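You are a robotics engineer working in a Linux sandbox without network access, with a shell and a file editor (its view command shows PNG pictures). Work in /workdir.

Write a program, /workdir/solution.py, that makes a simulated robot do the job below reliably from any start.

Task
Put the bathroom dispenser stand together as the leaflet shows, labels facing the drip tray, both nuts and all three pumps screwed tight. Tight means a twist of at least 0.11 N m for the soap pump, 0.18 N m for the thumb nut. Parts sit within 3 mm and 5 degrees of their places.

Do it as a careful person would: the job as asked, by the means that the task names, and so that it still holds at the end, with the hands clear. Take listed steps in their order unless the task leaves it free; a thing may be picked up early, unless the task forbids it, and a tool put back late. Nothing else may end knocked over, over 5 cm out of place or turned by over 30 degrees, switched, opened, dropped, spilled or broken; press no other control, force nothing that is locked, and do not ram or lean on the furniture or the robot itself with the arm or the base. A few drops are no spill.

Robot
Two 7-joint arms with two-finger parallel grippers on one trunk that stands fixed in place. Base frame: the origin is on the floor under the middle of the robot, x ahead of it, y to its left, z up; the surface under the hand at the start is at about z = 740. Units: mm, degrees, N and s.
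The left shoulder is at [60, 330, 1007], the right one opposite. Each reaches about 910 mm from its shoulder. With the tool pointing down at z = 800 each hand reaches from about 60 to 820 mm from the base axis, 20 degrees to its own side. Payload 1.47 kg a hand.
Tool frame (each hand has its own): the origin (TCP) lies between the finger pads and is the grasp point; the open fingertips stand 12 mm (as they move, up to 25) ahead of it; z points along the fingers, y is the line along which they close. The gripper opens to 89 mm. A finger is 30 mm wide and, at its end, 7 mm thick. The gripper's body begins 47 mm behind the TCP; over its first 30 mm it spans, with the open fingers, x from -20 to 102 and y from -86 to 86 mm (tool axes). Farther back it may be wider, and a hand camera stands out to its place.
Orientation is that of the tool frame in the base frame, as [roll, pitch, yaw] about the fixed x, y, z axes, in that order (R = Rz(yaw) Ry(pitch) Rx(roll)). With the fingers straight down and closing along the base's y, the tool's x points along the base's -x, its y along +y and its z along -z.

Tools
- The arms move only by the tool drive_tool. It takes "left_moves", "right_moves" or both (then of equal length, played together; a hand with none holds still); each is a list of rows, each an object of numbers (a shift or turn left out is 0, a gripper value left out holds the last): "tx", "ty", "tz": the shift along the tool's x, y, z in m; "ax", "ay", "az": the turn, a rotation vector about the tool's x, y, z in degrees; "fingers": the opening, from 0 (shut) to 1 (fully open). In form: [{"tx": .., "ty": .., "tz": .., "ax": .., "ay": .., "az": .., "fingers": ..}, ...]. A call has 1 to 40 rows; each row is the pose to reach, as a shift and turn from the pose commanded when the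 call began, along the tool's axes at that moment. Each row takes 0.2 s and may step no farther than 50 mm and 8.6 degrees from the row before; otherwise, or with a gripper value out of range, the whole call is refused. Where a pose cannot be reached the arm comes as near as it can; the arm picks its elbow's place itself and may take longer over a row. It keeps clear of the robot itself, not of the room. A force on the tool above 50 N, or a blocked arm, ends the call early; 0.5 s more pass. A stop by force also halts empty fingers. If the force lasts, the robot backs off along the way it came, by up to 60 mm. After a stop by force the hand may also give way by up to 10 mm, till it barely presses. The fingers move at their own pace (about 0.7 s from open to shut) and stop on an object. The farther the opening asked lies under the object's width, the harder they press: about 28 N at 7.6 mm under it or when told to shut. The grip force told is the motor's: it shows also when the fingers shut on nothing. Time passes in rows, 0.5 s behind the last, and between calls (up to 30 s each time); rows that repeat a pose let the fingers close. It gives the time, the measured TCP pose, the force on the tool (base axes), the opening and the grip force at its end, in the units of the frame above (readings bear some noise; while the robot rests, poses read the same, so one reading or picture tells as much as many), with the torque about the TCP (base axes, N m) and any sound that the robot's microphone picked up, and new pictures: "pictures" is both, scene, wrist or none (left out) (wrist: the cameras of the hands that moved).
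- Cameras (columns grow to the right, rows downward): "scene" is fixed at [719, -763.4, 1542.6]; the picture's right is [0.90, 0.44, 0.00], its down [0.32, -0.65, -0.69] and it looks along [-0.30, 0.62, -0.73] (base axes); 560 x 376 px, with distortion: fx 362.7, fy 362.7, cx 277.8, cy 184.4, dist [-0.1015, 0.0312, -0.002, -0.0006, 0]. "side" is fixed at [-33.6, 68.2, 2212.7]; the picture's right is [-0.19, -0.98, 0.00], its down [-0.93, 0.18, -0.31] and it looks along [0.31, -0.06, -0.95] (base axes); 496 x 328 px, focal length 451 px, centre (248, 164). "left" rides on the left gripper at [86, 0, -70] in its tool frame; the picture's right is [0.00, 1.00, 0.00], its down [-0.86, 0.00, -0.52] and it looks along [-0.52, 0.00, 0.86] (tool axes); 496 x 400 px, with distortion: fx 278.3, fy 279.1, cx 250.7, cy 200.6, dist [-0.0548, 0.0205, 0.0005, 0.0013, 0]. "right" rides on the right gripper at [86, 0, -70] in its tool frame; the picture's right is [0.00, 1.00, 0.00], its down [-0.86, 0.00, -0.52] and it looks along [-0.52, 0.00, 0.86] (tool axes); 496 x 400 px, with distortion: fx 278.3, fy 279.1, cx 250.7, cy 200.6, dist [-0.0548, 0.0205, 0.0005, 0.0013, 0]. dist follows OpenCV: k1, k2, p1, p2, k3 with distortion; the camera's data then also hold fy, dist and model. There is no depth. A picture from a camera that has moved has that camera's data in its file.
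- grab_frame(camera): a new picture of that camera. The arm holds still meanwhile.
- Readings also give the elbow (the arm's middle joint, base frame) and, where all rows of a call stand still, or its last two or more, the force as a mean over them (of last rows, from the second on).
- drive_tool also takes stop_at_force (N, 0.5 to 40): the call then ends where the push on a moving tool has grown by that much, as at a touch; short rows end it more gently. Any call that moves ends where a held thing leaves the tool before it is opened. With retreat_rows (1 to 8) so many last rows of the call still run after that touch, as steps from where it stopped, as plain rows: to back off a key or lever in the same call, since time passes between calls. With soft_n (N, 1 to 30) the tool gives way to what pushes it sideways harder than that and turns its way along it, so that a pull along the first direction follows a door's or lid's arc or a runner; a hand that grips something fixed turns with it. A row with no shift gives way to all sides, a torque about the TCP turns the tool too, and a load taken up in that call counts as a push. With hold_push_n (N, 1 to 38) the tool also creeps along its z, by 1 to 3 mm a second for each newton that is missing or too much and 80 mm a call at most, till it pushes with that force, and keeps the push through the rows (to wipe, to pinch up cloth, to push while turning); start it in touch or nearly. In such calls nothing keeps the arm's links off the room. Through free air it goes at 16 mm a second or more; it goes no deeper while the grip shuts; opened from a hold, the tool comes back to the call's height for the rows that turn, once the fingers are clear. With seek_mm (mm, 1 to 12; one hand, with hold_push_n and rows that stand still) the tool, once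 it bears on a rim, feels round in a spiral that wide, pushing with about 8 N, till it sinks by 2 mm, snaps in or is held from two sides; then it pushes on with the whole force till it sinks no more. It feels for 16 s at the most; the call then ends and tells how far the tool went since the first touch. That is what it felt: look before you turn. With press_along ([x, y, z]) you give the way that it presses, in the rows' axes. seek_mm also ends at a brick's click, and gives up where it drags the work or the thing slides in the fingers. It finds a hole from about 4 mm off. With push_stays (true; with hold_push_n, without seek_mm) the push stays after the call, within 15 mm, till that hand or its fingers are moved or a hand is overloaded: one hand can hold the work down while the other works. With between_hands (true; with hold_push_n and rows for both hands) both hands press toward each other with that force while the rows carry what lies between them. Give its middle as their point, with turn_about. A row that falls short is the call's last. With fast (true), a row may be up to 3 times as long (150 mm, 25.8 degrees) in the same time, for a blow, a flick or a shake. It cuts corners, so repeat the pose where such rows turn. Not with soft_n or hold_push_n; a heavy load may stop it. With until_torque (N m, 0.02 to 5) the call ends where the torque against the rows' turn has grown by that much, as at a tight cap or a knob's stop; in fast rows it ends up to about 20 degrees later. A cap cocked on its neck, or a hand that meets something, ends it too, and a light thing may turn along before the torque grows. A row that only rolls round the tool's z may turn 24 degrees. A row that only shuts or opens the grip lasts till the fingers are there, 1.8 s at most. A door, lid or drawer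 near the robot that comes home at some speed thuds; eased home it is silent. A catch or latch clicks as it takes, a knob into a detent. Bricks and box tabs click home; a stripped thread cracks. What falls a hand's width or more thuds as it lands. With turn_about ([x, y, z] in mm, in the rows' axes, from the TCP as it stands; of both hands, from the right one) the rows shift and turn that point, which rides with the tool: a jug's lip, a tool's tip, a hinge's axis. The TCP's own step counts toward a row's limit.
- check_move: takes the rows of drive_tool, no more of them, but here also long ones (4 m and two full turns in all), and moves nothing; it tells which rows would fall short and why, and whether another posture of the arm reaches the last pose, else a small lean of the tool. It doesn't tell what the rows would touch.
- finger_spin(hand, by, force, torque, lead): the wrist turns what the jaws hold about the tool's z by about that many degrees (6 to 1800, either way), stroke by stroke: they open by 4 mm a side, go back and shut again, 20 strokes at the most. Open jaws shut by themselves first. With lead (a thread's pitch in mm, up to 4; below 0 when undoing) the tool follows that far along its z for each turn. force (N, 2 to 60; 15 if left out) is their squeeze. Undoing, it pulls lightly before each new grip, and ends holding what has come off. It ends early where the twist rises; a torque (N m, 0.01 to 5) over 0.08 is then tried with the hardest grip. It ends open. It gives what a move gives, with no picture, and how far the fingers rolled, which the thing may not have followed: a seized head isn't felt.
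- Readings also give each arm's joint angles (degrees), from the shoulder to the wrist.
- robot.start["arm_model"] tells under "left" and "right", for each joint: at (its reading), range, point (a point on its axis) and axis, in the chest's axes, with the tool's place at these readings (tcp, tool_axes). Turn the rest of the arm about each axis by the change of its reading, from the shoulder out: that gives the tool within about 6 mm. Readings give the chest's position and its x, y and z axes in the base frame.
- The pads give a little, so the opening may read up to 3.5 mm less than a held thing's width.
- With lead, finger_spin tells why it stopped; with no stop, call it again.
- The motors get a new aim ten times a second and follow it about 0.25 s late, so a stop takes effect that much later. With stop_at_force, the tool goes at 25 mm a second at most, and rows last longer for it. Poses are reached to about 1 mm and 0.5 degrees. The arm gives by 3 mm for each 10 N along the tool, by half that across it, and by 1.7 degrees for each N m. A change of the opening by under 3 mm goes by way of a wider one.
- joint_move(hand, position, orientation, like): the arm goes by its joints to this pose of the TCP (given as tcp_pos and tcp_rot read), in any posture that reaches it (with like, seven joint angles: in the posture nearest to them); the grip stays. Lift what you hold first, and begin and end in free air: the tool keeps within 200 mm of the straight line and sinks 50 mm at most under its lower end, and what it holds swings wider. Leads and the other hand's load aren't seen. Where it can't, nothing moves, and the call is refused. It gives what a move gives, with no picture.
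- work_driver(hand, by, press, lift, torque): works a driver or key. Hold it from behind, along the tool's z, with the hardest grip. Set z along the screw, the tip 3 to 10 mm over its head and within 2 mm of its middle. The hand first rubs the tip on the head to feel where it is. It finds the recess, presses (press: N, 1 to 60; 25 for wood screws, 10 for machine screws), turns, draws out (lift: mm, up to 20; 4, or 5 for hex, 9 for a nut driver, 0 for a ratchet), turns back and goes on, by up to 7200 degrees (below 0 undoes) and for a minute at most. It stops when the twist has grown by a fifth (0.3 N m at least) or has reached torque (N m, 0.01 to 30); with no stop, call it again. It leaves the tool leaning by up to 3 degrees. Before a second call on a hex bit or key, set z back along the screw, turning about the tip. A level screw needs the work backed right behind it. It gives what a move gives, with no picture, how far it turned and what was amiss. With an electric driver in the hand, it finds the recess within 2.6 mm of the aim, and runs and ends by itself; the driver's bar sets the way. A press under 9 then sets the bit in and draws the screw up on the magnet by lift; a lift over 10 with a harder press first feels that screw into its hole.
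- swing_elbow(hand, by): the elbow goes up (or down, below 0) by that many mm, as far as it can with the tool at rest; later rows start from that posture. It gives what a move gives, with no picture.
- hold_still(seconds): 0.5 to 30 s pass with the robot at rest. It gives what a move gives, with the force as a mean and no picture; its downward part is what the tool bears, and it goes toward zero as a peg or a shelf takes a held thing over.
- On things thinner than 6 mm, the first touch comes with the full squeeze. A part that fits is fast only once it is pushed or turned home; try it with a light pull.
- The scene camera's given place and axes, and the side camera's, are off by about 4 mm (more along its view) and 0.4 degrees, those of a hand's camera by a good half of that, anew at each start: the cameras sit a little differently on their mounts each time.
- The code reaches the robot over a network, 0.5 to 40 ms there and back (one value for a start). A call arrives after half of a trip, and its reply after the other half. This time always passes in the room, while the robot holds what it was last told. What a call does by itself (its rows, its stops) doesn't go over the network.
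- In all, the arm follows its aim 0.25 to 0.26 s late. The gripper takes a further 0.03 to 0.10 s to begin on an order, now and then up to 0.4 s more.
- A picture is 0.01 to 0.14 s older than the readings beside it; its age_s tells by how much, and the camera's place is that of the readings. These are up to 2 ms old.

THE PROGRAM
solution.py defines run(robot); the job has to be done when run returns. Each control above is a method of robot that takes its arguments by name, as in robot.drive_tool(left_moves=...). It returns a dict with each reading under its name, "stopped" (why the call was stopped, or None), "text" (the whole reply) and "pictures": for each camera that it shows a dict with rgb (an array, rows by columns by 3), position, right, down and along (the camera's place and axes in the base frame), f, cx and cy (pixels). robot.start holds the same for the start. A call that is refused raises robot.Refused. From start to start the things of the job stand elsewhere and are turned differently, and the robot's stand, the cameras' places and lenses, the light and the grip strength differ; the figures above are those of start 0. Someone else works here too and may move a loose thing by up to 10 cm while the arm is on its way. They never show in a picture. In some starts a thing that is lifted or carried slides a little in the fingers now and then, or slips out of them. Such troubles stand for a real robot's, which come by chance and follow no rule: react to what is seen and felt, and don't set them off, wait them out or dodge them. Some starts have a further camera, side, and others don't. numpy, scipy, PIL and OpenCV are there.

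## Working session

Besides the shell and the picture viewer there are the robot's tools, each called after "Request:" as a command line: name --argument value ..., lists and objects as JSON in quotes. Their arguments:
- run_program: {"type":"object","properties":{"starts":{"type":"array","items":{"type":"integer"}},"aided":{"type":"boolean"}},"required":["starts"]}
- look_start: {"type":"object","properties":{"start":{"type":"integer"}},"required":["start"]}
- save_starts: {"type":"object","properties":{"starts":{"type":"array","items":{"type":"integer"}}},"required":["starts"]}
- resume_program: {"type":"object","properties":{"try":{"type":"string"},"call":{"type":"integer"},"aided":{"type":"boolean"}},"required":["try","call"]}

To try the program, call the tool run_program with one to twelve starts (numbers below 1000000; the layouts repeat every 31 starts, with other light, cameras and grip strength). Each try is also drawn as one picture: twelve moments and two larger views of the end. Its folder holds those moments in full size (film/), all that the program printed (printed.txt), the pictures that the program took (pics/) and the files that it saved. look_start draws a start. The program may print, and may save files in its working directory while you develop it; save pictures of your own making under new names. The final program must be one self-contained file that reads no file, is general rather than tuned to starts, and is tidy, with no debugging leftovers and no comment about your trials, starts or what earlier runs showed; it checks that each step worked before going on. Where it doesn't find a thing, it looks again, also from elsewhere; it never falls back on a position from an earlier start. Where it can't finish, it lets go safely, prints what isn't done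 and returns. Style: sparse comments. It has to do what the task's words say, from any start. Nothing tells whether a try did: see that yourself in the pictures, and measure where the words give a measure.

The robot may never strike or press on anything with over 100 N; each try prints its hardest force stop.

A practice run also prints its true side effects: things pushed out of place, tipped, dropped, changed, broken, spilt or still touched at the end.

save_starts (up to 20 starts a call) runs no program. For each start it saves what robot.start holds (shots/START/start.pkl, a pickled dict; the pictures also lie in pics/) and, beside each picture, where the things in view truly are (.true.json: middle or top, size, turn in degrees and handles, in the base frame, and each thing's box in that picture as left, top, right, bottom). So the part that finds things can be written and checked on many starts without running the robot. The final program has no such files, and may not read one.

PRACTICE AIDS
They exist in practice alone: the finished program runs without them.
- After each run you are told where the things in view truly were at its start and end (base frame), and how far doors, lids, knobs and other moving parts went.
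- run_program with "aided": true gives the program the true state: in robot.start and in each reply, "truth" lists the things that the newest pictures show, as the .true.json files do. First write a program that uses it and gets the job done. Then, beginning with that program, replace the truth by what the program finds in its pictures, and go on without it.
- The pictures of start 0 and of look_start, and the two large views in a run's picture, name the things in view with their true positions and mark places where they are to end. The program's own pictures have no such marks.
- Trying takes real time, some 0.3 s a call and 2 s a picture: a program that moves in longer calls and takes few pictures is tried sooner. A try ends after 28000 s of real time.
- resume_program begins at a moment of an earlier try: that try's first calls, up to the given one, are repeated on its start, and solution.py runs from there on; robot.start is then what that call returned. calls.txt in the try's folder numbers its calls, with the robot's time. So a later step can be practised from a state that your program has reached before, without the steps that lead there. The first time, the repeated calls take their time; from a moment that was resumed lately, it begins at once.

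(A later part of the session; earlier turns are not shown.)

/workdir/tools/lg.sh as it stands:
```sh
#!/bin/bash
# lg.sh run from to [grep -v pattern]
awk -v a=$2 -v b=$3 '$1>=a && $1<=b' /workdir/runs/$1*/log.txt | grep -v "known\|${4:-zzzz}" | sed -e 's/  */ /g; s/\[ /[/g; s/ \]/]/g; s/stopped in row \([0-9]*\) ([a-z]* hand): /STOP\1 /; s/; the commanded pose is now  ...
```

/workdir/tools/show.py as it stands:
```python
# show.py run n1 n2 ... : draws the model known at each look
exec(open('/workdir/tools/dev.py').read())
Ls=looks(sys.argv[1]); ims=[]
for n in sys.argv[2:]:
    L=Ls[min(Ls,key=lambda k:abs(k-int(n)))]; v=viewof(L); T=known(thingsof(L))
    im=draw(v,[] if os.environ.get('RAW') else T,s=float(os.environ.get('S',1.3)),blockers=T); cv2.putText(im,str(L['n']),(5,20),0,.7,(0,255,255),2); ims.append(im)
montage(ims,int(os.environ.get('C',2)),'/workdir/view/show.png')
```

View /workdir/view/show.png

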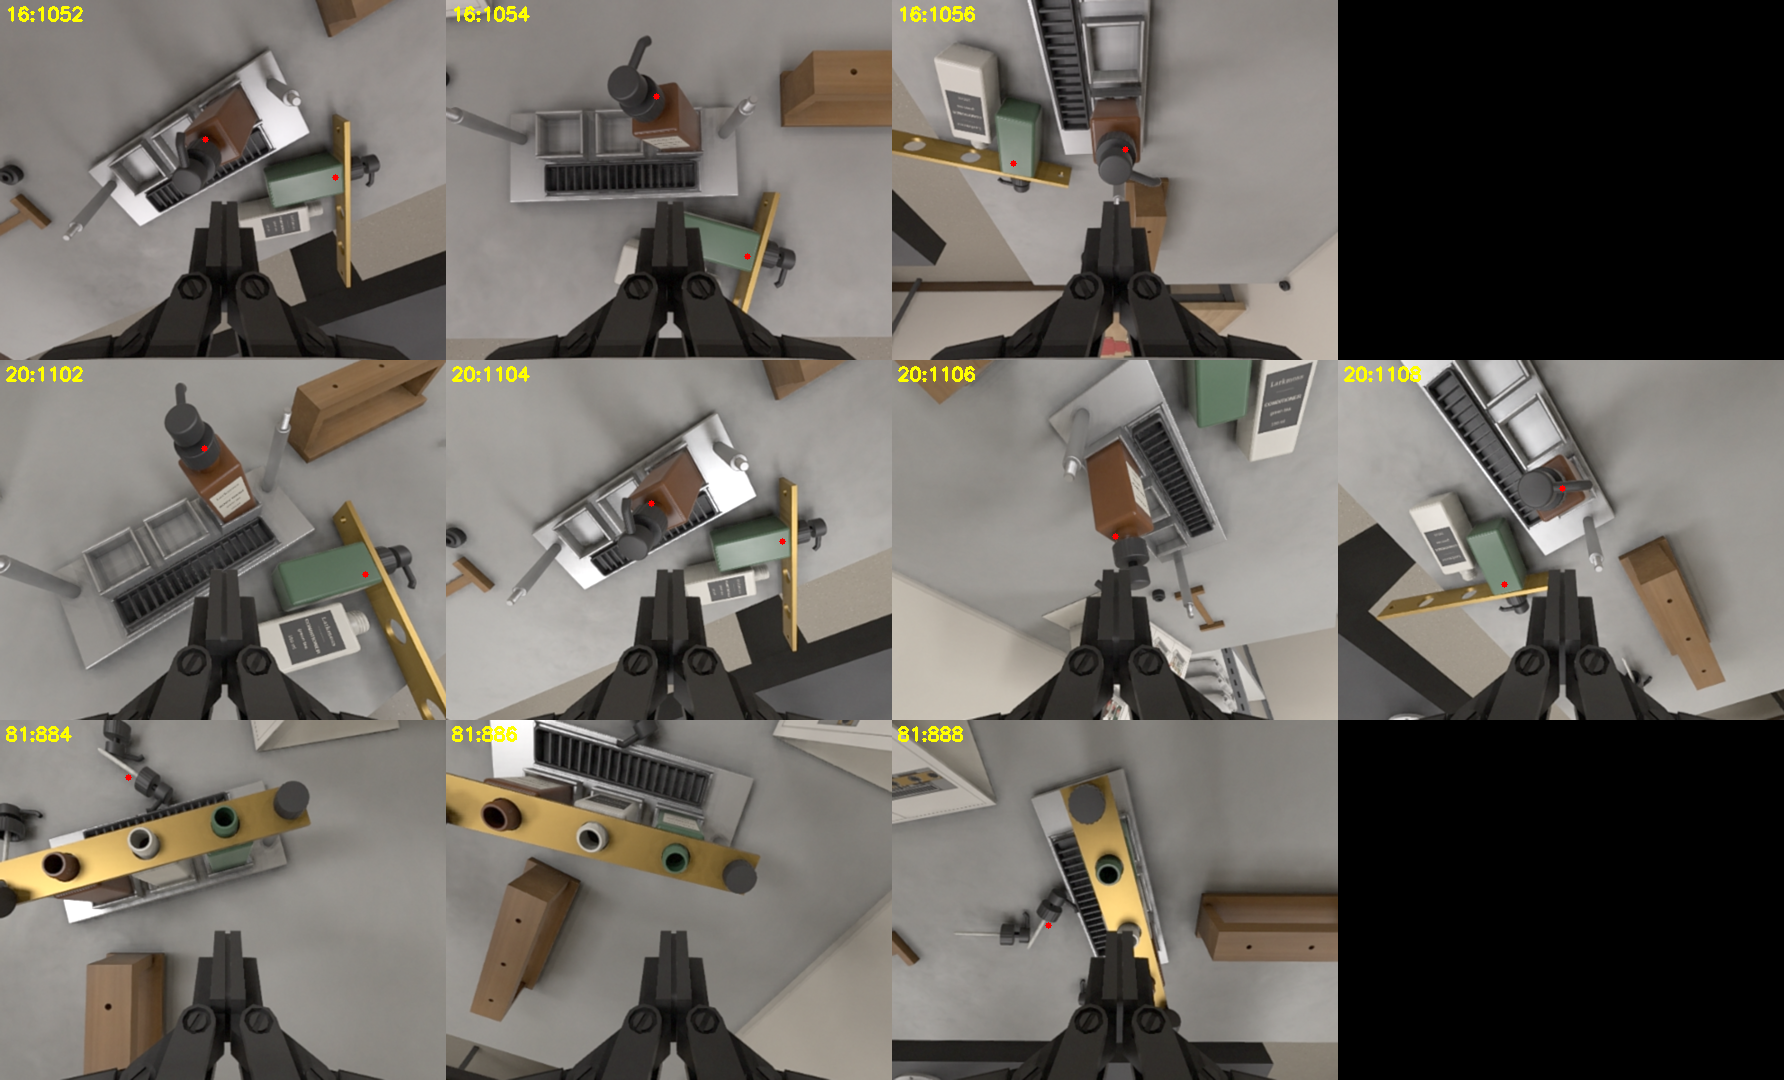

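```bash
cd /workdir; W=175 tools/lg.sh 027_start62 985 1072 "look \|search\|support\|best_fit\| fit " | grep -v "> . d[0-9][0-9] " | head -60
```

```text
 985 2072.5 = sits True soap pump [641.6 -110.7 845.2] yaw-168.1 | true [641.0, -109.0, 845.0] -168.0 0 err[0.6 -1.7 0.2] 
 985 2072.5 = fasten cpu24
 985 2072.5 fasten
 985 2072.5 bring soap pump [384.2 -110.7 759.1] yaw-138.7 tilt102.9 | true [386.0, -110.0, 758.0] -139.0 102 err[-1.8 -0.7 1.1]
 985 2072.5 = plan_step soap pump [384.2 -110.7 759.1] yaw-138.7 tilt102.9 | true [386.0, -110.0, 758.0] -139.0 102 err[-1.8 -0.7 1.1] 
 987 2079.9 = confirm True soap pump [384.3 -110.7 759] yaw-138.9 tilt102.5 | true [386.0, -110.0, 758.0] -139.0 102 err[-1.7 -0.7 1] 
 987 2079.9 take soap pump [384.3 -110.7 759] yaw-138.9 tilt102.5 | true [386.0, -110.0, 758.0] -139.0 102 err[-1.7 -0.7 1] pick(right w31.6 at[-16 4.3 75] z[1 -0.3 0] lift[0 
 988 2084.2 > r d3 [-0.3 -0.1 70 -0.4 0.4 -0.1] {f6} @[374 -82 777.6] q[24 14 17 134 -19 43 -41] F[-0.2 0.1 0.1] T[0.0, 0.01, -0.02] w46.1
 989 2085.0 > r d1 [-0.5 -1.1 5.3 0 0 0] {f6} @[372.5 -83.2 772.3] q[24 14 17 135 -19 42 -40] F[-0.1 -0.9 -1] T[0.04, 0.02, -0.01] w45.8
 990 2086.1 > r d1 [0 0 0 0 0 0] @[372.4 -83.4 772.1] q[24 14 17 135 -19 42 -40] F[-0.2 0.5 -0.4] T[0.0, 0.0, -0.01] w31.7
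 991 2088.5 > r d2 [-9.7 -2.3 -43.9 0 0 0] {f14} @[372.5 -83.8 818.8] q[24 7 19 134 -14 49 -44] F[-0.2 0.7 0.6] T[-0.02, 0.03, 0.0] w31.7
 991 2088.5 = take soap pump [384.4 -111.1 805.7] yaw-138.9 tilt102.5 | true [386.0, -110.0, 758.0] -139.0 102 err[-1.6 -1.1 47.7] 
 991 2088.5 put soap pump [384.4 -111.1 805.7] yaw-138.9 tilt102.5 | true [386.0, -110.0, 758.0] -139.0 102 err[-1.6 -1.1 47.7] grasp([-16 4.3 75] z[0.97, -0.26, -0.0]) place(
 993 2093.6 = in_hand True soap pump [585 -132.1 955.2] yaw120.6 tilt2.5 | true [586.0, -131.0, 954.0] 120.0 1 err[-1 -1.1 1.2] [1 0 1] 
 993 2093.6 = check_stand 
 994 2095.2 > r d1 [-1.8 0.1 2.1 0 -2.5 0] @[580.4 -151 977.1] q[-15 40 10 91 68 102 -132] F[0.3 0.4 0] T[0.01, 0.01, -0.01] w31.7
 994 2095.2 lower place([577.1 -138 800.6] base=conditioner) False
 995 2096.9 > r d2 [-28 0 1.2 0 0 0] {f6} @[580.6 -151.3 948.7] q[-15 42 10 91 67 100 -134] F[0 -0.5 -0.6] T[-0.01, 0.0, 0.03] w31.7
 996 2097.6 > r d1 [-0.3 0.2 -0.4 0.2 0.1 0.4] {f6} @[581.4 -152.1 948.7] q[-15 43 10 91 67 101 -134] F[1 -0.7 -0.4] T[0.0, 0.0, 0.02] w31.7
 997 2100.7 > r d3 [-62.6 0.2 3.1 -0.2 -0.1 -0.4] {f6} @[580 -151.7 886.1] q[-14 50 8 89 66 99 -140] F[0.9 -0.3 -0.5] T[-0.01, -0.02, 0.03] w31.7
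 998 2101.4 > r d1 [-0.6 0.7 -0.2 0 0 0] {f6} @[580.9 -152 885.3] q[-14 50 8 88 66 99 -140] F[0.5 0.6 -0.9] T[-0.01, -0.02, -0.01] w31.7
 999 2102.2 > r d1 [-2.4 -0.7 0.4 0 0 0] {f6} @[580.4 -151.8 882.1] q[-14 50 8 88 66 99 -140] F[-0.8 -0.4 0] T[0.03, -0.04, 0.0] w31.7
1000 2102.9 > r d1 [0.1 0.4 -0.1 0 0 0] {f6} @[580.5 -151.9 882.5] q[-14 50 8 88 66 99 -140] F[0.6 0.6 0.2] T[0.01, 0.03, 0.01] w31.7
1001 2104.3 > r d4 [-14.2 0 0.6 0 0 0] {f6} @[581.2 -151.7 876.7] q[-14 51 9 88 66 99 -140] F[-0.6 -0.3 -0.1] T[-0.01, 0.01, 0.0] w31.7 STOP4  changed by as much as was asked;
1001 2104.3 = lower True 
1002 2105.2 > r d1 [0 0 0 0 0 0] @[581.4 -150.8 876.8] q[-14 51 9 88 66 99 -140] F[0.6 0.5 -0.9] T[0.0, 0.0, 0.02] w39.4
1003 2106.4 > r d3 [-2.4 0.1 -60 0 0 0] @[597 -209.2 877.1] q[-18 56 7 79 63 105 -138] F[0.1 -0.6 0.1] T[-0.05, 0.03, -0.01] w39.3
1003 2106.4 = put soap pump [584.9 -133.3 851] yaw120.8 | true [641.0, -109.0, 845.0] -168.0 0 err[-56.1 -24.3 6] 
1003 2106.4 = bring soap pump [584.9 -133.3 851] yaw120.8 | true [641.0, -109.0, 845.0] -168.0 0 err[-56.1 -24.3 6] cpu3
1003 2106.4 sits soap pump [584.9 -133.3 851] yaw120.8 | true [641.0, -109.0, 845.0] -168.0 0 err[-56.1 -24.3 6] 10
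1004 2106.4 = sits True soap pump [585.4 -133.9 851.2] yaw118.7 | true [586.0, -132.0, 851.0] 120.0 0 err[-0.6 -1.9 0.2] 
1004 2106.4 aim_spout soap pump [585.4 -133.9 851.2] yaw118.7 | true [586.0, -132.0, 851.0] 120.0 0 err[-0.6 -1.9 0.2]
1007 2111.8 > r d6 [57.7 0 2.9 0 -30 0] @[593.2 -165.4 998.2] q[19 17 -4 90 5 74 -106] F[0 -0.5 -0.3] T[-0.01, 0.04, -0.03] w0.3
1010 2117.8 > r d2 [0 0.2 46 0 0 0] {f6} @[577.3 -137.1 891.2] q[33 20 -14 104 6 56 -13] F[0.2 0.2 0.1] T[0.01, 0.01, 0.02] w46.3
1011 2118.6 > r d1 [-0.4 0.3 4.2 0 0 0] {f6} @[577.1 -136.6 886.6] q[33 20 -14 105 6 55 -13] F[0.9 -0.5 0.3] T[0.03, 0.01, 0.01] w46.3
1012 2120.0 > r d1 [0 0 0 0 0 0] @[576.8 -137.5 886.5] q[33 20 -14 105 6 55 -13] F[0.8 0.6 0.2] T[0.01, -0.02, 0.01] w31.8
1013 2121.8 > r d4 [0 0 0 0 0 -75.7] @[578.2 -145.4 886.3] q[24 20 -5 104 3 56 -87] F[1.5 -9.2 1.9] T[0.25, 0.54, -0.61] w31.5
1014 2122.6 > r d1 [0 0 0 0 0 0] @[578.2 -145.4 886.3] q[24 20 -5 104 3 56 -87] F[0.7 -9.8 0.4] T[0.31, 0.57, -0.64] w31.5
1015 2123.3 > r d1 [0 0 3 0 0 0] {f6} @[578.2 -145.4 886.3] q[24 20 -5 104 3 56 -87] F[-2.2 -10.3 5.4] T[0.27, 0.6, -0.57] w31.5
1016 2124.7 > r d1 [0 0 0 0 0 0] @[578.4 -144.9 886.3] q[24 20 -5 104 3 57 -87] F[-0.4 0.4 0.1] T[-0.01, 0.02, -0.03] w45.8
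1017 2125.8 > r d3 [0.6 -0.8 -60 0 0 0] @[577.1 -137.6 942.7] q[25 17 -5 100 1 64 -86] F[0.2 -0.1 -0.7] T[0.02, 0.02, 0.01] w45.8
1018 2126.5 > r d1 [0 0 0 0 0 0] @[577.4 -136.8 943.6] q[25 17 -5 100 1 64 -86] F[0 -0.1 0.1] T[-0.03, 0.01, -0.01] w45.8
1019 2128.3 > r d5 [-30.7 -8.5 -54.4 -0.3 4.4 15.3] @[574.2 -168.5 997] q[22 11 -7 98 6 69 -77] F[0.3 -0.5 -1.2] T[-0.02, 0.03, 0.03] w0.0
1021 2131.1 > r d6 [-51.4 0 26.3 0 30 0] @[574.9 -217.2 967.7] q[7 11 -8 108 39 68 -109] F[-1.5 0.6 0] T[0.0, 0.06, 0.0] w0.0
1024 2137.4 > r d2 [0 0.2 46 0 0 0] {f6} @[574.3 -137.4 891.3] q[29 20 -9 105 4 56 -17] F[0.3 0.9 0.4] T[0.03, 0.0, 0.03] w45.9
1025 2138.2 > r d1 [1.2 1.2 4.3 0 0 0] {f6} @[576 -137.6 886.3] q[29 20 -9 105 4 56 -18] F[0.2 0.3 0.5] T[0.04, 0.02, 0.01] w45.9
1026 2139.1 > r d1 [0 0 0 0 0 0] @[575.8 -138.1 886.2] q[29 20 -9 105 4 56 -18] F[-0.5 -0.1 -0.2] T[-0.01, 0.02, 0.03] w32.3
1027 2140.4 > r d4 [0 0 0 0 0 -70.6] @[578.2 -145.4 886.5] q[21 20 -1 104 1 57 -85] F[1 -9.1 0] T[0.26, 0.52, -0.71] w31.7
1028 2141.2 > r d1 [0 0 0 0 0 0] @[578.2 -145.4 886.6] q[21 20 -1 104 1 57 -86] F[0.9 -9.1 0.1] T[0.28, 0.51, -0.66] w31.7
1029 2141.9 > r d1 [0 0.1 3 0 0 0] {f6} @[578.2 -145.4 886.6] q[21 20 -1 104 1 57 -86] F[-0.6 -8.9 5.3] T[0.25, 0.6, -0.64] w31.7
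1030 2143.3 > r d1 [0 0 0 0 0 0] @[578.1 -145.1 886.7] q[20 20 -1 104 1 57 -86] F[0.5 0.6 0.5] T[-0.03, 0.01, 0.0] w46.0
1031 2145.2 > r d3 [0.4 -1 -60 0 0 0] @[575.3 -137.5 944] q[21 16 0 100 0 64 -85] F[-0.3 0.2 0.6] T[-0.03, -0.02, 0.01] w46.0
1032 2145.9 > r d1 [0 0 0 0 0 0] @[575.3 -137.6 944] q[21 16 -1 100 0 64 -85] F[-0.3 0.2 0.1] T[0.0, 0.02, 0.02] w46.0
1033 2147.9 > r d5 [-30.1 -7.8 -54.3 -0.8 4.1 15.4] @[576.1 -168.8 997.3] q[18 12 -3 98 5 69 -76] F[-0.3 0.1 -1.3] T[-0.02, 0.0, 0.01] w0.0
1035 2150.6 > r d6 [-51.4 0 26.3 0 30 0] @[576 -216.8 968] q[3 11 -4 108 39 67 -109] F[-0.1 0.1 0.4] T[0.01, -0.04, -0.01] w0.0
1038 2156.2 > r d2 [0 0.2 46 0 0 0] {f6} @[577.7 -136.9 889.3] q[26 20 -6 104 2 56 -12] F[0.2 -0.6 0.4] T[0.03, -0.02, -0.02] w46.4
1039 2157.1 > r d1 [-1.6 0.2 2.2 0 0 0] {f6} @[575.4 -138.1 888.2] q[26 20 -6 105 2 55 -12] F[0.1 -0.4 0.5] T[0.0, 0.0, 0.02] w46.4
1040 2157.8 > r d1 [0.7 0.2 0.9 0 0 0] {f6} @[576.5 -138 887.7] q[26 20 -6 105 2 55 -12] F[0.2 1 -0.7] T[-0.01, -0.01, 0.01] w46.4
1041 2159.3 > r d1 [0 0 0 0 0 0] @[576.3 -137.8 887.4] q[26 20 -6 105 2 55 -12] F[0.4 0.8 0] T[-0.01, 0.02, 0.0] w31.6
1042 2161.1 > r d4 [0 0 0 0 0 -75.3] @[577.6 -145.8 887] q[18 20 2 104 0 56 -85] F[3.2 -7.9 0.6] T[0.34, 0.51, -0.58] w31.6
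```

```bash
cd /workdir; grep -n "aim_spout\|= screw\|= sits" runs/027_start68/log.txt | sed 's/  */ /g' | cut -c1-170 | tail -14; W=150 tools/lg.sh 027_start68 1318 1352 "look \|search\|support\| fit " | grep -v "> . d[0-9][0-9] " | head -40
```

```text
599: 294 560.2 = sits True thumb nut [ 521.9 -223. 870.7] yaw-35.8 tilt0.0 | true [521.0, -223.0, 871.0] -48.0 0 err[ 0.9 0. -0.3] 
667: 333 613.9 = sits False thumb nut [547.5 27.7 872.2] yaw-35.8 tilt0.0 | true [553.0, 23.0, 866.0] 85.0 28 err[-5.5 4.7 6.2] 
727: 366 671.0 = sits False thumb nut [547.5 27.7 872.2] yaw-5.8 tilt0.0 | true [553.0, 26.0, 867.0] 75.0 54 err[-5.5 1.7 5.2] 
1463: 778 1668.0 = sits True soap pump [ 526. -177.6 852.6] yaw-7.4 tilt0.0 | true [524.0, -178.0, 851.0] -6.0 0 err[2. 0.4 1.6] 
1464: 778 1668.0 aim_spout soap pump [ 526. -177.6 852.6] yaw-7.4 tilt0.0 | true [524.0, -178.0, 851.0] -6.0 0 err[2. 0.4 1.6]
1482: 795 1692.0 = aim_spout soap pump [ 534.8 -168.7 852.2] yaw84.7 tilt0.0 | true [535.0, -169.0, 851.0] 85.0 0 err[-0.2 0.3 1.2] 
1531: 840 1755.1 = screw soap pump [ 534.1 -171.3 852.2] yaw67.8 tilt0.0 | true [535.0, -169.0, 851.0] 85.0 0 err[-0.9 -2.3 1.2] 
1535: 841 1755.1 = sits True soap pump [ 534.5 -170.9 845.9] yaw69.8 tilt0.0 | true [535.0, -168.0, 845.0] 86.0 0 err[-0.5 -2.9 0.9] 
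2341:1303 3207.9 = sits True soap pump [527.1 -25.6 851.7] yaw-97.3 tilt0.0 | true [525.0, -26.0, 851.0] -97.0 0 err[2.1 0.4 0.7] 
2342:1303 3207.9 aim_spout soap pump [527.1 -25.6 851.7] yaw-97.3 tilt0.0 | true [525.0, -26.0, 851.0] -97.0 0 err[2.1 0.4 0.7]
2387:1347 3271.6 = aim_spout soap pump [548.8 -33.6 852.2] yaw86.2 tilt0.0 | true [549.0, -34.0, 851.0] 86.0 0 err[-0.2 0.4 1.2] cpu4
2436:1392 3336.6 = screw soap pump [546.5 -39.1 852.2] yaw48.3 tilt0.0 | true [549.0, -34.0, 851.0] 86.0 0 err[-2.5 -5.1 1.2] 
2440:1393 3336.6 = sits True soap pump [549.2 -36.7 845.3] yaw66.5 tilt0.0 | true [549.0, -37.0, 845.0] 67.0 0 err[0.2 0.3 0.3] 
2454:1400 3348.2 = sits False drip tray [ 584.1 -101. 760. ] yaw85.9 tilt0.0 | true [594.0, -113.0, 765.0] -93.0 0 err[-9.9 12. -5. ] 
1318 3229.9 > l d1 [0 0 0 0 0 0] @[534.4 -25.3 943.9] q[65 29 -36 87 18 69 134] F[0 -0.4 -0.1] T[-0.04, 0.01, 0.01] w45.5
1319 3231.2 > l swing0 {'by': 300} @[534.2 -25.2 944.1] q[56 27 -24 88 11 68 138] F[-0.6 1 0.4] T[0.02, 0.02, 0.01] w45.5 left hand out of reach, appr
1320 3233.4 > l d8 [-22.4 -21.4 -54.1 -1.5 3.6 48] @[520.6 -53.5 997.8] q[53 27 -16 77 3 77 98] F[-0.9 0 -0.4] T[-0.01, 0.01, -0.03] w0.3
1322 3235.5 > l d7 [-40.7 -40.3 27.1 -9.9 29.3 28.7] @[466.6 -67.8 968.2] q[71 17 -16 102 -33 63 101] F[-0.5 0.4 -0.3] T[-0.01, 0.03, 0.01] w0.3
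1325 3243.7 > l d2 [0.3 0 46 0 0 0] {f6} @[539 -32.2 890.4] q[28 30 11 90 -6 61 -97] F[-0.5 -0.3 0.2] T[0.05, -0.01, -0.03] w45.7
1326 3244.6 > l d1 [0.3 -0.5 3.4 0 0 0] {f6} @[538.8 -33.1 887.4] q[28 30 11 90 -6 60 -97] F[-0.2 0.8 0.8] T[-0.01, -0.01, 0.01] w45.7
1327 3246.1 > l d1 [0 0 0 0 0 0] @[538.9 -33.1 887.5] q[28 30 11 90 -6 60 -97] F[-0.2 0.8 1] T[0.0, 0.04, 0.02] w32.0
1328 3247.8 > l d6 [0 0 0 0 0 -134.2] @[539.5 -33.3 887.5] q[46 30 -12 90 7 60 29] F[0.7 0.6 0.7] T[0.01, 0.0, 0.01] w32.0
1329 3248.5 > l d1 [0 0 3 0 0 0] {f6} @[540.3 -34.1 887.7] q[46 30 -12 90 7 60 29] F[-1.1 1.7 4.3] T[0.1, -0.02, -0.01] w32.0
1330 3249.9 > l d1 [0 0 0 0 0 0] @[540.1 -34 887.6] q[46 30 -11 90 7 60 29] F[0.6 0.2 -0.4] T[-0.01, 0.0, 0.05] w45.5
1331 3251.2 > l d3 [0 0 -60 0 0 0] @[536.5 -34.6 944.3] q[46 26 -11 86 6 68 30] F[-0.7 -0.6 -0.6] T[0.02, 0.02, 0.0] w45.5
1332 3252.8 > l d3 [-31.1 1.5 -53.7 0.1 4.1 -4.1] @[507.8 -33.5 998.3] q[50 18 -12 91 1 69 38] F[-0.6 0.1 1.6] T[0.0, 0.0, 0.03] w0.0
1334 3255.5 > l d6 [-51.5 0 26.3 0 30 0] @[459.6 -32.1 968.6] q[62 1 -13 125 -42 39 79] F[-1.5 -0.8 0.1] T[0.01, -0.01, 0.04] w0.0
1336 3258.1 > l d7 [49.6 0.3 71.4 -3.5 -34 11.4] @[540.1 -34.5 936.6] q[43 27 -8 86 4 67 23] F[-0.7 0.4 -1.3] T[0.01, 0.01, -0.02] w45.9
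1337 3260.4 > l d2 [-0.1 0.2 46 0 0 0] {f6} @[540.3 -34.2 891] q[45 30 -10 90 6 61 22] F[0 1.6 -1.2] T[0.01, -0.01, 0.01] w45.9
1338 3261.2 > l d1 [-0.8 -1 4 0 0 0] {f6} @[539.6 -33.1 887] q[45 30 -10 90 6 60 22] F[0.3 0.4 0.7] T[-0.03, -0.03, 0.03] w45.9
1339 3262.6 > l d1 [0 0 0 0 0 0] @[539.7 -33.1 887.1] q[45 30 -10 90 6 60 22] F[-0.6 0.5 0.1] T[-0.02, 0.0, 0.0] w32.2
1340 3264.1 > l d1 [0 0 0 0 0 -7.7] @[538.8 -32.8 887.2] q[46 30 -12 91 7 60 29] F[0.6 0.3 0.9] T[-0.03, 0.01, 0.0] w32.2
1341 3264.8 > l d1 [0 0 3 0 0 0] {f6} @[539.3 -33 887] q[46 30 -12 91 7 60 29] F[1.1 0.7 4.6] T[0.07, -0.01, 0.02] w32.2
1342 3266.2 > l d1 [0 0 0 0 0 0] @[539.2 -33 887] q[46 30 -11 91 7 60 29] F[0.7 0 0.7] T[0.0, -0.02, 0.03] w45.9
1343 3267.3 > l d3 [0 0 -60 0 0 0] @[539 -32.7 945.1] q[46 27 -12 85 6 68 30] F[0.2 -0.5 -0.6] T[0.0, -0.01, -0.01] w45.9
1344 3268.8 > l d3 [-30.2 3.2 -54.6 0.1 4.1 -4.1] @[507.5 -33.4 1000.5] q[50 18 -12 90 1 69 39] F[0.1 -0.1 -0.2] T[-0.01, 0.02, -0.01] w0.0
1346 3271.6 > l d6 [-51.5 0 26.3 0 30 0] @[459.9 -32 970.3] q[62 0 -13 125 -42 39 79] F[0 -0.9 -0.2] T[-0.02, 0.01, 0.02] w0.0
1347 3271.6 = aim_spout soap pump [548.8 -33.6 852.2] yaw86.2 | true [549.0, -34.0, 851.0] 86.0 0 err[-0.2 0.4 1.2] cpu4
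1347 3271.6 screw soap pump [548.8 -33.6 852.2] yaw86.2 | true [549.0, -34.0, 851.0] 86.0 0 err[-0.2 0.4 1.2]
1348 3274.1 > l d7 [48.9 0 71.4 -1.1 -34.1 3.7] @[540.4 -33.2 937.7] q[44 27 -9 85 5 68 31] F[-0.2 0.7 0.1] T[-0.03, -0.02, -0.03] w46.1
1349 3276.5 > l d2 [-0.1 0.2 46 0 0 0] {f6} @[539.3 -32.7 891.1] q[46 30 -11 90 6 61 30] F[0.6 -0.4 0.1] T[0.0, -0.03, 0.0] w46.1
1350 3277.2 > l d1 [0.4 0.3 4.1 0 0 0] {f6} @[540.2 -32.9 887.7] q[46 30 -11 90 6 61 30] F[-0.2 -0.9 -0.6] T[0.0, -0.02, 0.0] w46.1
1351 3279.4 > l d1 [0 0 0 0 0 0] @[540.2 -33 887.8] q[46 30 -11 90 6 61 30] F[-0.2 0.1 -0.5] T[-0.01, -0.04, 0.01] w31.8
1352 3281.8 > l d8 [0 0 0 0 0 178.3] {'hp': 4, 'ut': 0.13} @[539.1 -33 886.5] q[20 31 22 90 -13 61 -138] F[-1.5 0.5 2.9] T[0.2, 0.01, 0.04] w31.8
```

```bash
cd /workdir; grep -n "DROP body" runs/027_start65/log.txt; W=200 tools/lg.sh 027_start65 262 305 "look \|search\|shade_" | grep -v "> . d[0-9][0-9] " | head -70
```

```text
530: 278  607.6     DROP body wash [639.9  -9.5 889.4] 14/16
 262 575.0 > r d1 [0.4 0.4 0 0.3 0.2 -0.2] {f6} @[635.3 59.2 866.9] q[34 54 1 53 -1 73 122] F[-0.1 0.1 -2.2] T[0.01, -0.03, -0.01] w44.1
 263 575.8 > r d1 [0.3 -0.4 -0.7 -0.4 -0.1 -0.1] {f6} @[635.9 58.6 868] q[34 55 1 51 -1 75 121] F[-0.5 0.2 -1.3] T[0.02, -0.03, 0.05] w44.1
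 264 578.1 > r d8 [-0.2 -0.1 29.2 0 0 0] {f6} @[636.7 58.5 846.1] q[34 56 1 53 -1 72 121] F[-0.7 -1 0.4] T[0.06, 0.01, -0.02] w44.1 STOP8  changed by as much as was asked; the commanded pose now lies 
 264 578.1 = lower True 
 265 579.1 > r d1 [0 0 0 0 0 0] @[636 58 845.9] q[34 55 1 54 -1 71 121] F[-0.1 0 0.4] T[0.04, -0.02, -0.02] w52.4
 266 580.2 > r d3 [0.1 0.3 -60 0 0 0] @[635.8 58.6 904.6] q[34 55 1 45 0 80 121] F[-0.8 0.2 0] T[0.02, -0.01, -0.01] w52.4
 266 580.2 = put conditioner [635.8 59.7 810.5] yaw-87.2 | true [637.0, 60.0, 855.0] -87.0 0 err[-1.2 -0.3 -44.5] 
 266 580.2 = bring conditioner [635.8 59.7 810.5] yaw-87.2 | true [637.0, 60.0, 855.0] -87.0 0 err[-1.2 -0.3 -44.5] 
 266 580.2 sits conditioner [635.8 59.7 810.5] yaw-87.2 | true [637.0, 60.0, 855.0] -87.0 0 err[-1.2 -0.3 -44.5]
 267 580.2 best_fit 0.65 conditioner [635.7 58.4 810.5] yaw-87.5 | true [636.0, 60.0, 810.0] -87.0 0 err[-0.3 -1.6 0.5]
 267 580.2 = sits True conditioner [635.7 58.4 810.5] yaw-87.5 | true [636.0, 60.0, 810.0] -87.0 0 err[-0.3 -1.6 0.5] 
 267 580.2 read_label conditioner [635.7 58.4 810.5] yaw-87.5 | true [636.0, 60.0, 810.0] -87.0 0 err[-0.3 -1.6 0.5]
 269 584.0 = read_label conditioner [635.7 58.4 810.5] yaw-87.5 | true [636.0, 60.0, 810.0] -87.0 0 err[-0.3 -1.6 0.5] 
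 269 584.0 = install conditioner [635.7 58.4 810.5] yaw-87.5 | true [636.0, 60.0, 810.0] -87.0 0 err[-0.3 -1.6 0.5] cpu2
 269 584.0 install body wash [454.6 87.1 798.5] yaw18.7 | true [454.0, 87.0, 798.0] -162.0 0 err[0.6 0.1 0.5]
 269 584.0 bring body wash [454.6 87.1 798.5] yaw18.7 | true [454.0, 87.0, 798.0] -162.0 0 err[0.6 0.1 0.5]
 269 584.0 read_label body wash [454.6 87.1 798.5] yaw18.7 | true [454.0, 87.0, 798.0] -162.0 0 err[0.6 0.1 0.5]
 269 584.0 = read_label body wash [454.6 87.1 798.5] yaw-161.3 | true [454.0, 87.0, 798.0] -162.0 0 err[0.6 0.1 0.5] 
 269 584.0 = plan_step body wash [454.6 87.1 798.5] yaw-161.3 | true [454.0, 87.0, 798.0] -162.0 0 err[0.6 0.1 0.5] 
 271 591.3 > r joint0 @[300.3 -559.9 1150.1] q[-42 -26 -1 111 0 94 -3] F[0 -0.7 -0.1] T[-0.03, -0.01, 0.05] w0.0
 273 595.1 edge_support 0.71 
 273 595.1 = confirm True body wash [453.7 87.2 798.5] yaw-162.3 | true [454.0, 87.0, 798.0] -162.0 0 err[-0.3 0.2 0.5] 
 273 595.1 take body wash [453.7 87.2 798.5] yaw-162.3 | true [454.0, 87.0, 798.0] -162.0 0 err[-0.3 0.2 0.5] pick(left w43.5 at[0 0 85.5] z[0 0 -1] lift[0 0 45])
 274 598.7 > l d3 [-0.4 0.7 70 0 0 1] {f6} @[453.5 88.5 828.6] q[24 11 8 129 -2 41 -39] F[-0.3 0.2 -0.2] T[-0.01, -0.01, 0.0] w56.8
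 275 599.5 > l d1 [1.3 0.2 3.1 0 0 0] {f6} @[454.2 87.7 825.7] q[24 11 8 129 -2 41 -39] F[1 0.6 0.2] T[-0.02, 0.02, -0.01] w56.8
 276 600.9 > l d1 [0 0 0 0 0 0] @[454.2 87.8 825.8] q[24 11 8 129 -2 41 -39] F[0 -0.3 0.5] T[0.01, 0.01, 0.05] w44.0
 277 603.3 > l d2 [0 0 -45 0 0 0] {f14} @[454.9 87.4 870.5] q[24 6 8 126 -1 48 -40] F[-0.2 -0.3 -2] T[0.02, 0.01, -0.01] w44.0
 277 603.3 = take body wash [454.5 86.8 843.2] yaw-162.3 tilt0.1 | true [454.0, 87.0, 798.0] -162.0 0 err[0.5 -0.2 45.2] 
 277 603.3 put body wash [454.5 86.8 843.2] yaw-162.3 tilt0.1 | true [454.0, 87.0, 798.0] -162.0 0 err[0.5 -0.2 45.2] grasp([0 0 85.5] z[0.0, 0.0, -1.0]) place([639.2 -10.2 752] base=stand)
 278 607.6 DROP body wash [639.9 -9.5 889.4] 14/16
 279 608.7 > l d1 [0 0 0 0 0 0] @[639.9 -9.4 889.4] q[30 46 0 63 0 72 33] F[-0.3 -0.8 0.9] T[0.0, 0.04, 0.04] w22.0
 279 608.7 !! put the left arm was stopped on its way
 279 608.7 !! bring the left arm was stopped on its way
 279 608.7 !! install the left arm was stopped on its way
 279 608.7 set_aside
 280 608.7 = in_hand True body wash [641.1 -9.6 809.1] yaw-87.4 tilt3.2 | true [639.0, -10.0, 811.0] -87.0 1 err[2.1 0.4 -1.9] [4.1 0 52.9] 
 280 608.7 put body wash [641.1 -9.6 809.1] yaw-87.4 tilt3.2 | true [639.0, -10.0, 811.0] -87.0 1 err[2.1 0.4 -1.9] grasp([-0.3 3.3 138.8] z[0.0, -0.06, -1.0]) place([479 -131 740] base=None)
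 282 613.1 = in_hand True body wash [477.8 -130.8 845.8] yaw-90.4 tilt3.3 | true [478.0, -131.0, 846.0] -90.0 3 err[-0.2 0.2 -0.2] [-5.5 0.2 -1.3] 
 283 614.0 > l d1 [-2.4 -0.2 3.5 0 3.4 -0.2] @[480.4 -129.4 920] q[47 32 0 80 0 68 48] F[-1 0.5 -1.8] T[-0.03, -0.02, -0.03] w22.0
 283 614.0 lower place([479 -131 740] base=None) False
 284 617.5 = lower True 
 285 618.6 > l d1 [0 0 0 0 0 0] @[481 -130.2 877.4] q[47 35 0 83 0 62 48] F[-0.1 0.5 -0.8] T[-0.02, -0.04, 0.01] w51.2
 286 619.8 > l d3 [3.5 -0.2 -59.9 0 0 0] @[484.4 -130 936.6] q[47 33 1 77 0 71 48] F[0 -0.6 -0.4] T[0.01, 0.01, 0.0] w51.2
 286 619.8 = put body wash [479 -131 798.5] yaw-90.0 | true [478.0, -131.0, 846.0] -90.0 3 err[1 0 -47.5] 
 286 619.8 = set_aside 
 286 619.8 install body wash [479 -131 798.5] yaw-90.0 | true [478.0, -131.0, 846.0] -90.0 3 err[1 0 -47.5]
 286 619.8 bring body wash [479 -131 798.5] yaw-90.0 | true [478.0, -131.0, 846.0] -90.0 3 err[1 0 -47.5]
 286 619.8 = plan_step body wash [479 -131 798.5] yaw-90.0 | true [478.0, -131.0, 846.0] -90.0 3 err[1 0 -47.5] 
 287 621.0 > l d2 [-5.6 1 36.6 -0.2 0.1 0.7] @[478.5 -132.7 901] q[47 33 1 82 0 64 48] F[-1 -0.4 0.3] T[0.01, -0.01, -0.01] w57.7
 288 621.0 edge_support 0.76 
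 288 621.0 = confirm True body wash [479.8 -130.6 798.5] yaw-89.3 | true [480.0, -130.0, 798.0] -89.0 0 err[-0.2 -0.6 0.5] 
 288 621.0 take body wash [479.8 -130.6 798.5] yaw-89.3 | true [480.0, -130.0, 798.0] -89.0 0 err[-0.2 -0.6 0.5] pick(left w43.5 at[0 0 85.5] z[0 0 -1] lift[0 0 45])
 289 624.6 > l d3 [0.9 -0.3 70 0 0 -0.7] {f6} @[479 -131.6 830.6] q[47 38 1 87 -1 56 48] F[-0.4 -0.2 -0.9] T[-0.02, -0.01, 0.01] w57.4
 290 625.4 > l d1 [0.9 -0.9 5.1 0 0 0] {f6} @[480.8 -130.1 826.4] q[47 38 1 87 0 55 48] F[0.3 0.1 -0.2] T[0.0, 0.03, 0.0] w57.5
 291 626.1 > l d1 [-0.7 0.4 0.6 0 0 0] {f6} @[479.4 -130.6 824.9] q[47 38 1 87 -1 55 48] F[-0.1 0.7 0.4] T[0.01, 0.01, 0.0] w57.1
 292 627.6 > l d1 [0 0 0 0 0 0] @[479.4 -130.5 824.9] q[47 38 1 87 0 55 49] F[1.2 0 0.1] T[-0.01, -0.01, -0.03] w43.9
 293 630.0 > l d2 [0 0 -45 0 0 0] {f14} @[481 -129.6 870.1] q[47 35 1 85 0 60 49] F[-0.1 -0.5 -1.4] T[-0.04, 0.03, -0.02] w43.9
 293 630.0 = take body wash [481.4 -129.7 843.7] yaw-89.3 | true [480.0, -130.0, 798.0] -89.0 0 err[1.4 0.3 45.7] 
 293 630.0 put body wash [481.4 -129.7 843.7] yaw-89.3 | true [480.0, -130.0, 798.0] -89.0 0 err[1.4 0.3 45.7] grasp([0 0 85.5] z[0.0, 0.0, -1.0]) place([639.2 -10.2 752] base=stand)
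 295 633.5 = in_hand True body wash [639.5 -9.5 867] yaw-87.2 tilt0.5 | true [639.0, -10.0, 867.0] -87.0 0 err[0.5 0.5 0] [0.9 -0.1 -0.9] 
 295 633.5 = check_stand 
 295 633.5 lower place([639.2 -10.2 752] base=stand) False
 296 635.8 > l d2 [-1.7 -0.1 30.5 -0.1 0.6 0.2] {f6} @[636.1 -11.1 862.3] q[32 45 -1 69 1 65 33] F[-0.5 -0.6 -1.2] T[0.02, -0.01, 0.0] w43.9
 297 636.6 > l d1 [1.1 -0.6 0.6 0 0 0] {f6} @[637.3 -9.6 861.6] q[31 45 -1 68 1 65 33] F[-0.8 0.4 -1.2] T[0.01, 0.03, 0.01] w43.9
 298 637.3 > l d1 [0.1 0.4 0 0 0 0] {f6} @[638.5 -9.9 860.8] q[31 46 -1 68 1 65 33] F[-0.1 -0.8 -0.2] T[0.0, -0.02, 0.0] w43.9
 299 638.1 > l d1 [-0.7 0.2 -0.5 0 0 0] {f6} @[637.7 -10.4 861.4] q[31 46 -1 68 1 65 33] F[-0.1 -0.5 -1.1] T[0.01, -0.01, 0.03] w43.9
 300 638.8 > l d1 [-0.5 0 2.9 0 0 0] {f6} @[636.9 -10.3 859.1] q[31 46 -1 69 1 65 33] F[-0.8 0.6 -1.7] T[0.01, -0.02, 0.02] w43.9
 301 639.6 > l d1 [0.4 0 0.4 0.3 -0.4 0.1] {f6} @[637.4 -10.3 857.8] q[31 46 -1 67 1 66 33] F[-0.3 0.3 -1.7] T[0.0, 0.03, 0.04] w43.9
 302 640.3 > l d1 [0.1 -0.1 -0.5 0.1 0.4 0.1] {f6} @[637.8 -10.9 858.6] q[31 46 -1 67 1 66 32] F[-0.2 0.4 -2.1] T[-0.02, -0.01, 0.01] w43.9
 303 641.1 > l d1 [-0.2 -0.5 0 0 0 0] {f6} @[637.3 -9.9 858.8] q[31 46 -1 68 1 66 32] F[-0.2 -0.1 -1.7] T[0.03, 0.01, -0.03] w43.9
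```

```bash
cd /workdir; W=200 tools/lg.sh 027_start65 304 322 "look \|search\|shade_" | grep -v "> . d[0-9][0-9] " | head -24; python3 tools/show.py 027_start65 295 309 311
```

```text
 304 643.3 > l d8 [-0.3 0.1 29.3 0 0 0] {f6} @[638.7 -10.6 837.1] q[31 48 -1 68 1 64 32] F[0.2 0 -0.7] T[0.02, -0.02, 0.0] w43.9 STOP8  changed by as much as was asked; the commanded pose now lies on 
 304 643.3 = lower True 
 305 644.2 > l d1 [0 0 0 0 0 0] @[638.2 -9.7 837.1] q[31 48 -1 69 1 63 32] F[0.5 0.5 0] T[-0.05, 0.02, 0.02] w51.3
 306 645.6 > l d3 [0.5 -0.1 -60 0 0 0] @[637.8 -9.3 896.4] q[31 45 -1 64 0 71 32] F[0.6 -0.9 0.3] T[-0.01, 0.01, 0.02] w51.3
 306 645.6 = put body wash [639.2 -10.2 810.5] yaw-87.2 | true [639.0, -10.0, 867.0] -87.0 0 err[0.2 -0.2 -56.5] 
 306 645.6 = bring body wash [639.2 -10.2 810.5] yaw-87.2 | true [639.0, -10.0, 867.0] -87.0 0 err[0.2 -0.2 -56.5] 
 306 645.6 sits body wash [639.2 -10.2 810.5] yaw-87.2 | true [639.0, -10.0, 867.0] -87.0 0 err[0.2 -0.2 -56.5]
 307 645.6 best_fit 0.69 body wash [640.2 -10.2 810.5] yaw-87.8 | true [640.0, -10.0, 810.0] -88.0 0 err[0.2 -0.2 0.5]
 307 645.6 = sits True body wash [640.2 -10.2 810.5] yaw-87.8 | true [640.0, -10.0, 810.0] -88.0 0 err[0.2 -0.2 0.5] 
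 307 645.6 read_label body wash [640.2 -10.2 810.5] yaw-87.8 | true [640.0, -10.0, 810.0] -88.0 0 err[0.2 -0.2 0.5]
 309 650.5 > l d1 [0 0 0 0 0 0] @[639.1 21 954.8] q[31 33 -11 76 22 66 104] F[0.6 0.1 0.3] T[0.01, -0.02, 0.03] w0.0
 312 653.9 = read_label body wash [640.2 -10.2 810.5] yaw-87.8 | true [640.0, -10.0, 810.0] -88.0 0 err[0.2 -0.2 0.5] 
 312 653.9 = install body wash [640.2 -10.2 810.5] yaw-87.8 | true [640.0, -10.0, 810.0] -88.0 0 err[0.2 -0.2 0.5] cpu2
 312 653.9 install lock bar [654.8 413.3 757] yaw89.3 | true [655.0, 413.0, 757.0] -91.0 0 err[-0.2 0.3 0]
 312 653.9 bring lock bar [654.8 413.3 757] yaw89.3 | true [655.0, 413.0, 757.0] -91.0 0 err[-0.2 0.3 0]
 312 653.9 = plan_step lock bar [654.8 413.3 757] yaw89.3 | true [655.0, 413.0, 757.0] -91.0 0 err[-0.2 0.3 0] 
 314 659.5 > l d1 [0 0 0 0 0 0] @[651.4 415 849.5] q[13 34 -26 94 18 56 70] F[0 0.5 0.4] T[0.0, -0.01, -0.02] w52.3
 315 659.5 edge_support 0.87 
 315 659.5 = confirm True lock bar [655.3 413.5 757] yaw89.3 | true [655.0, 413.0, 757.0] -91.0 0 err[0.3 0.5 0] 
 315 659.5 take lock bar [655.3 413.5 757] yaw89.3 | true [655.0, 413.0, 757.0] -91.0 0 err[0.3 0.5 0] pick(left w38 at[0 0 23.1] z[0 0 -1] lift[0 0 45])
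 316 660.6 > l d1 [-1.4 3.9 -2.6 0.3 0.1 0.2] @[655.1 412.7 852.6] q[14 34 -26 92 17 57 71] F[0.4 0 -0.7] T[-0.02, -0.01, 0.04] w52.3
 317 663.9 > l d3 [0 0 70 0 0 0] {f6} @[656 411.1 783.8] q[12 41 -24 94 20 49 70] F[0.3 0 0.2] T[-0.01, 0.0, 0.0] w52.3
 318 664.8 > l d1 [2.4 -0.7 6.7 0 0 0] {f6} @[656 414 777.1] q[12 41 -24 94 20 49 69] F[0 0.5 0.5] T[-0.04, -0.04, 0.01] w52.3
 319 665.7 > l d1 [0 0 0 0 0 0] @[655.6 414.1 777.2] q[12 41 -24 94 20 49 69] F[-0.1 0 0.1] T[0.01, 0.03, 0.01] w37.7
```

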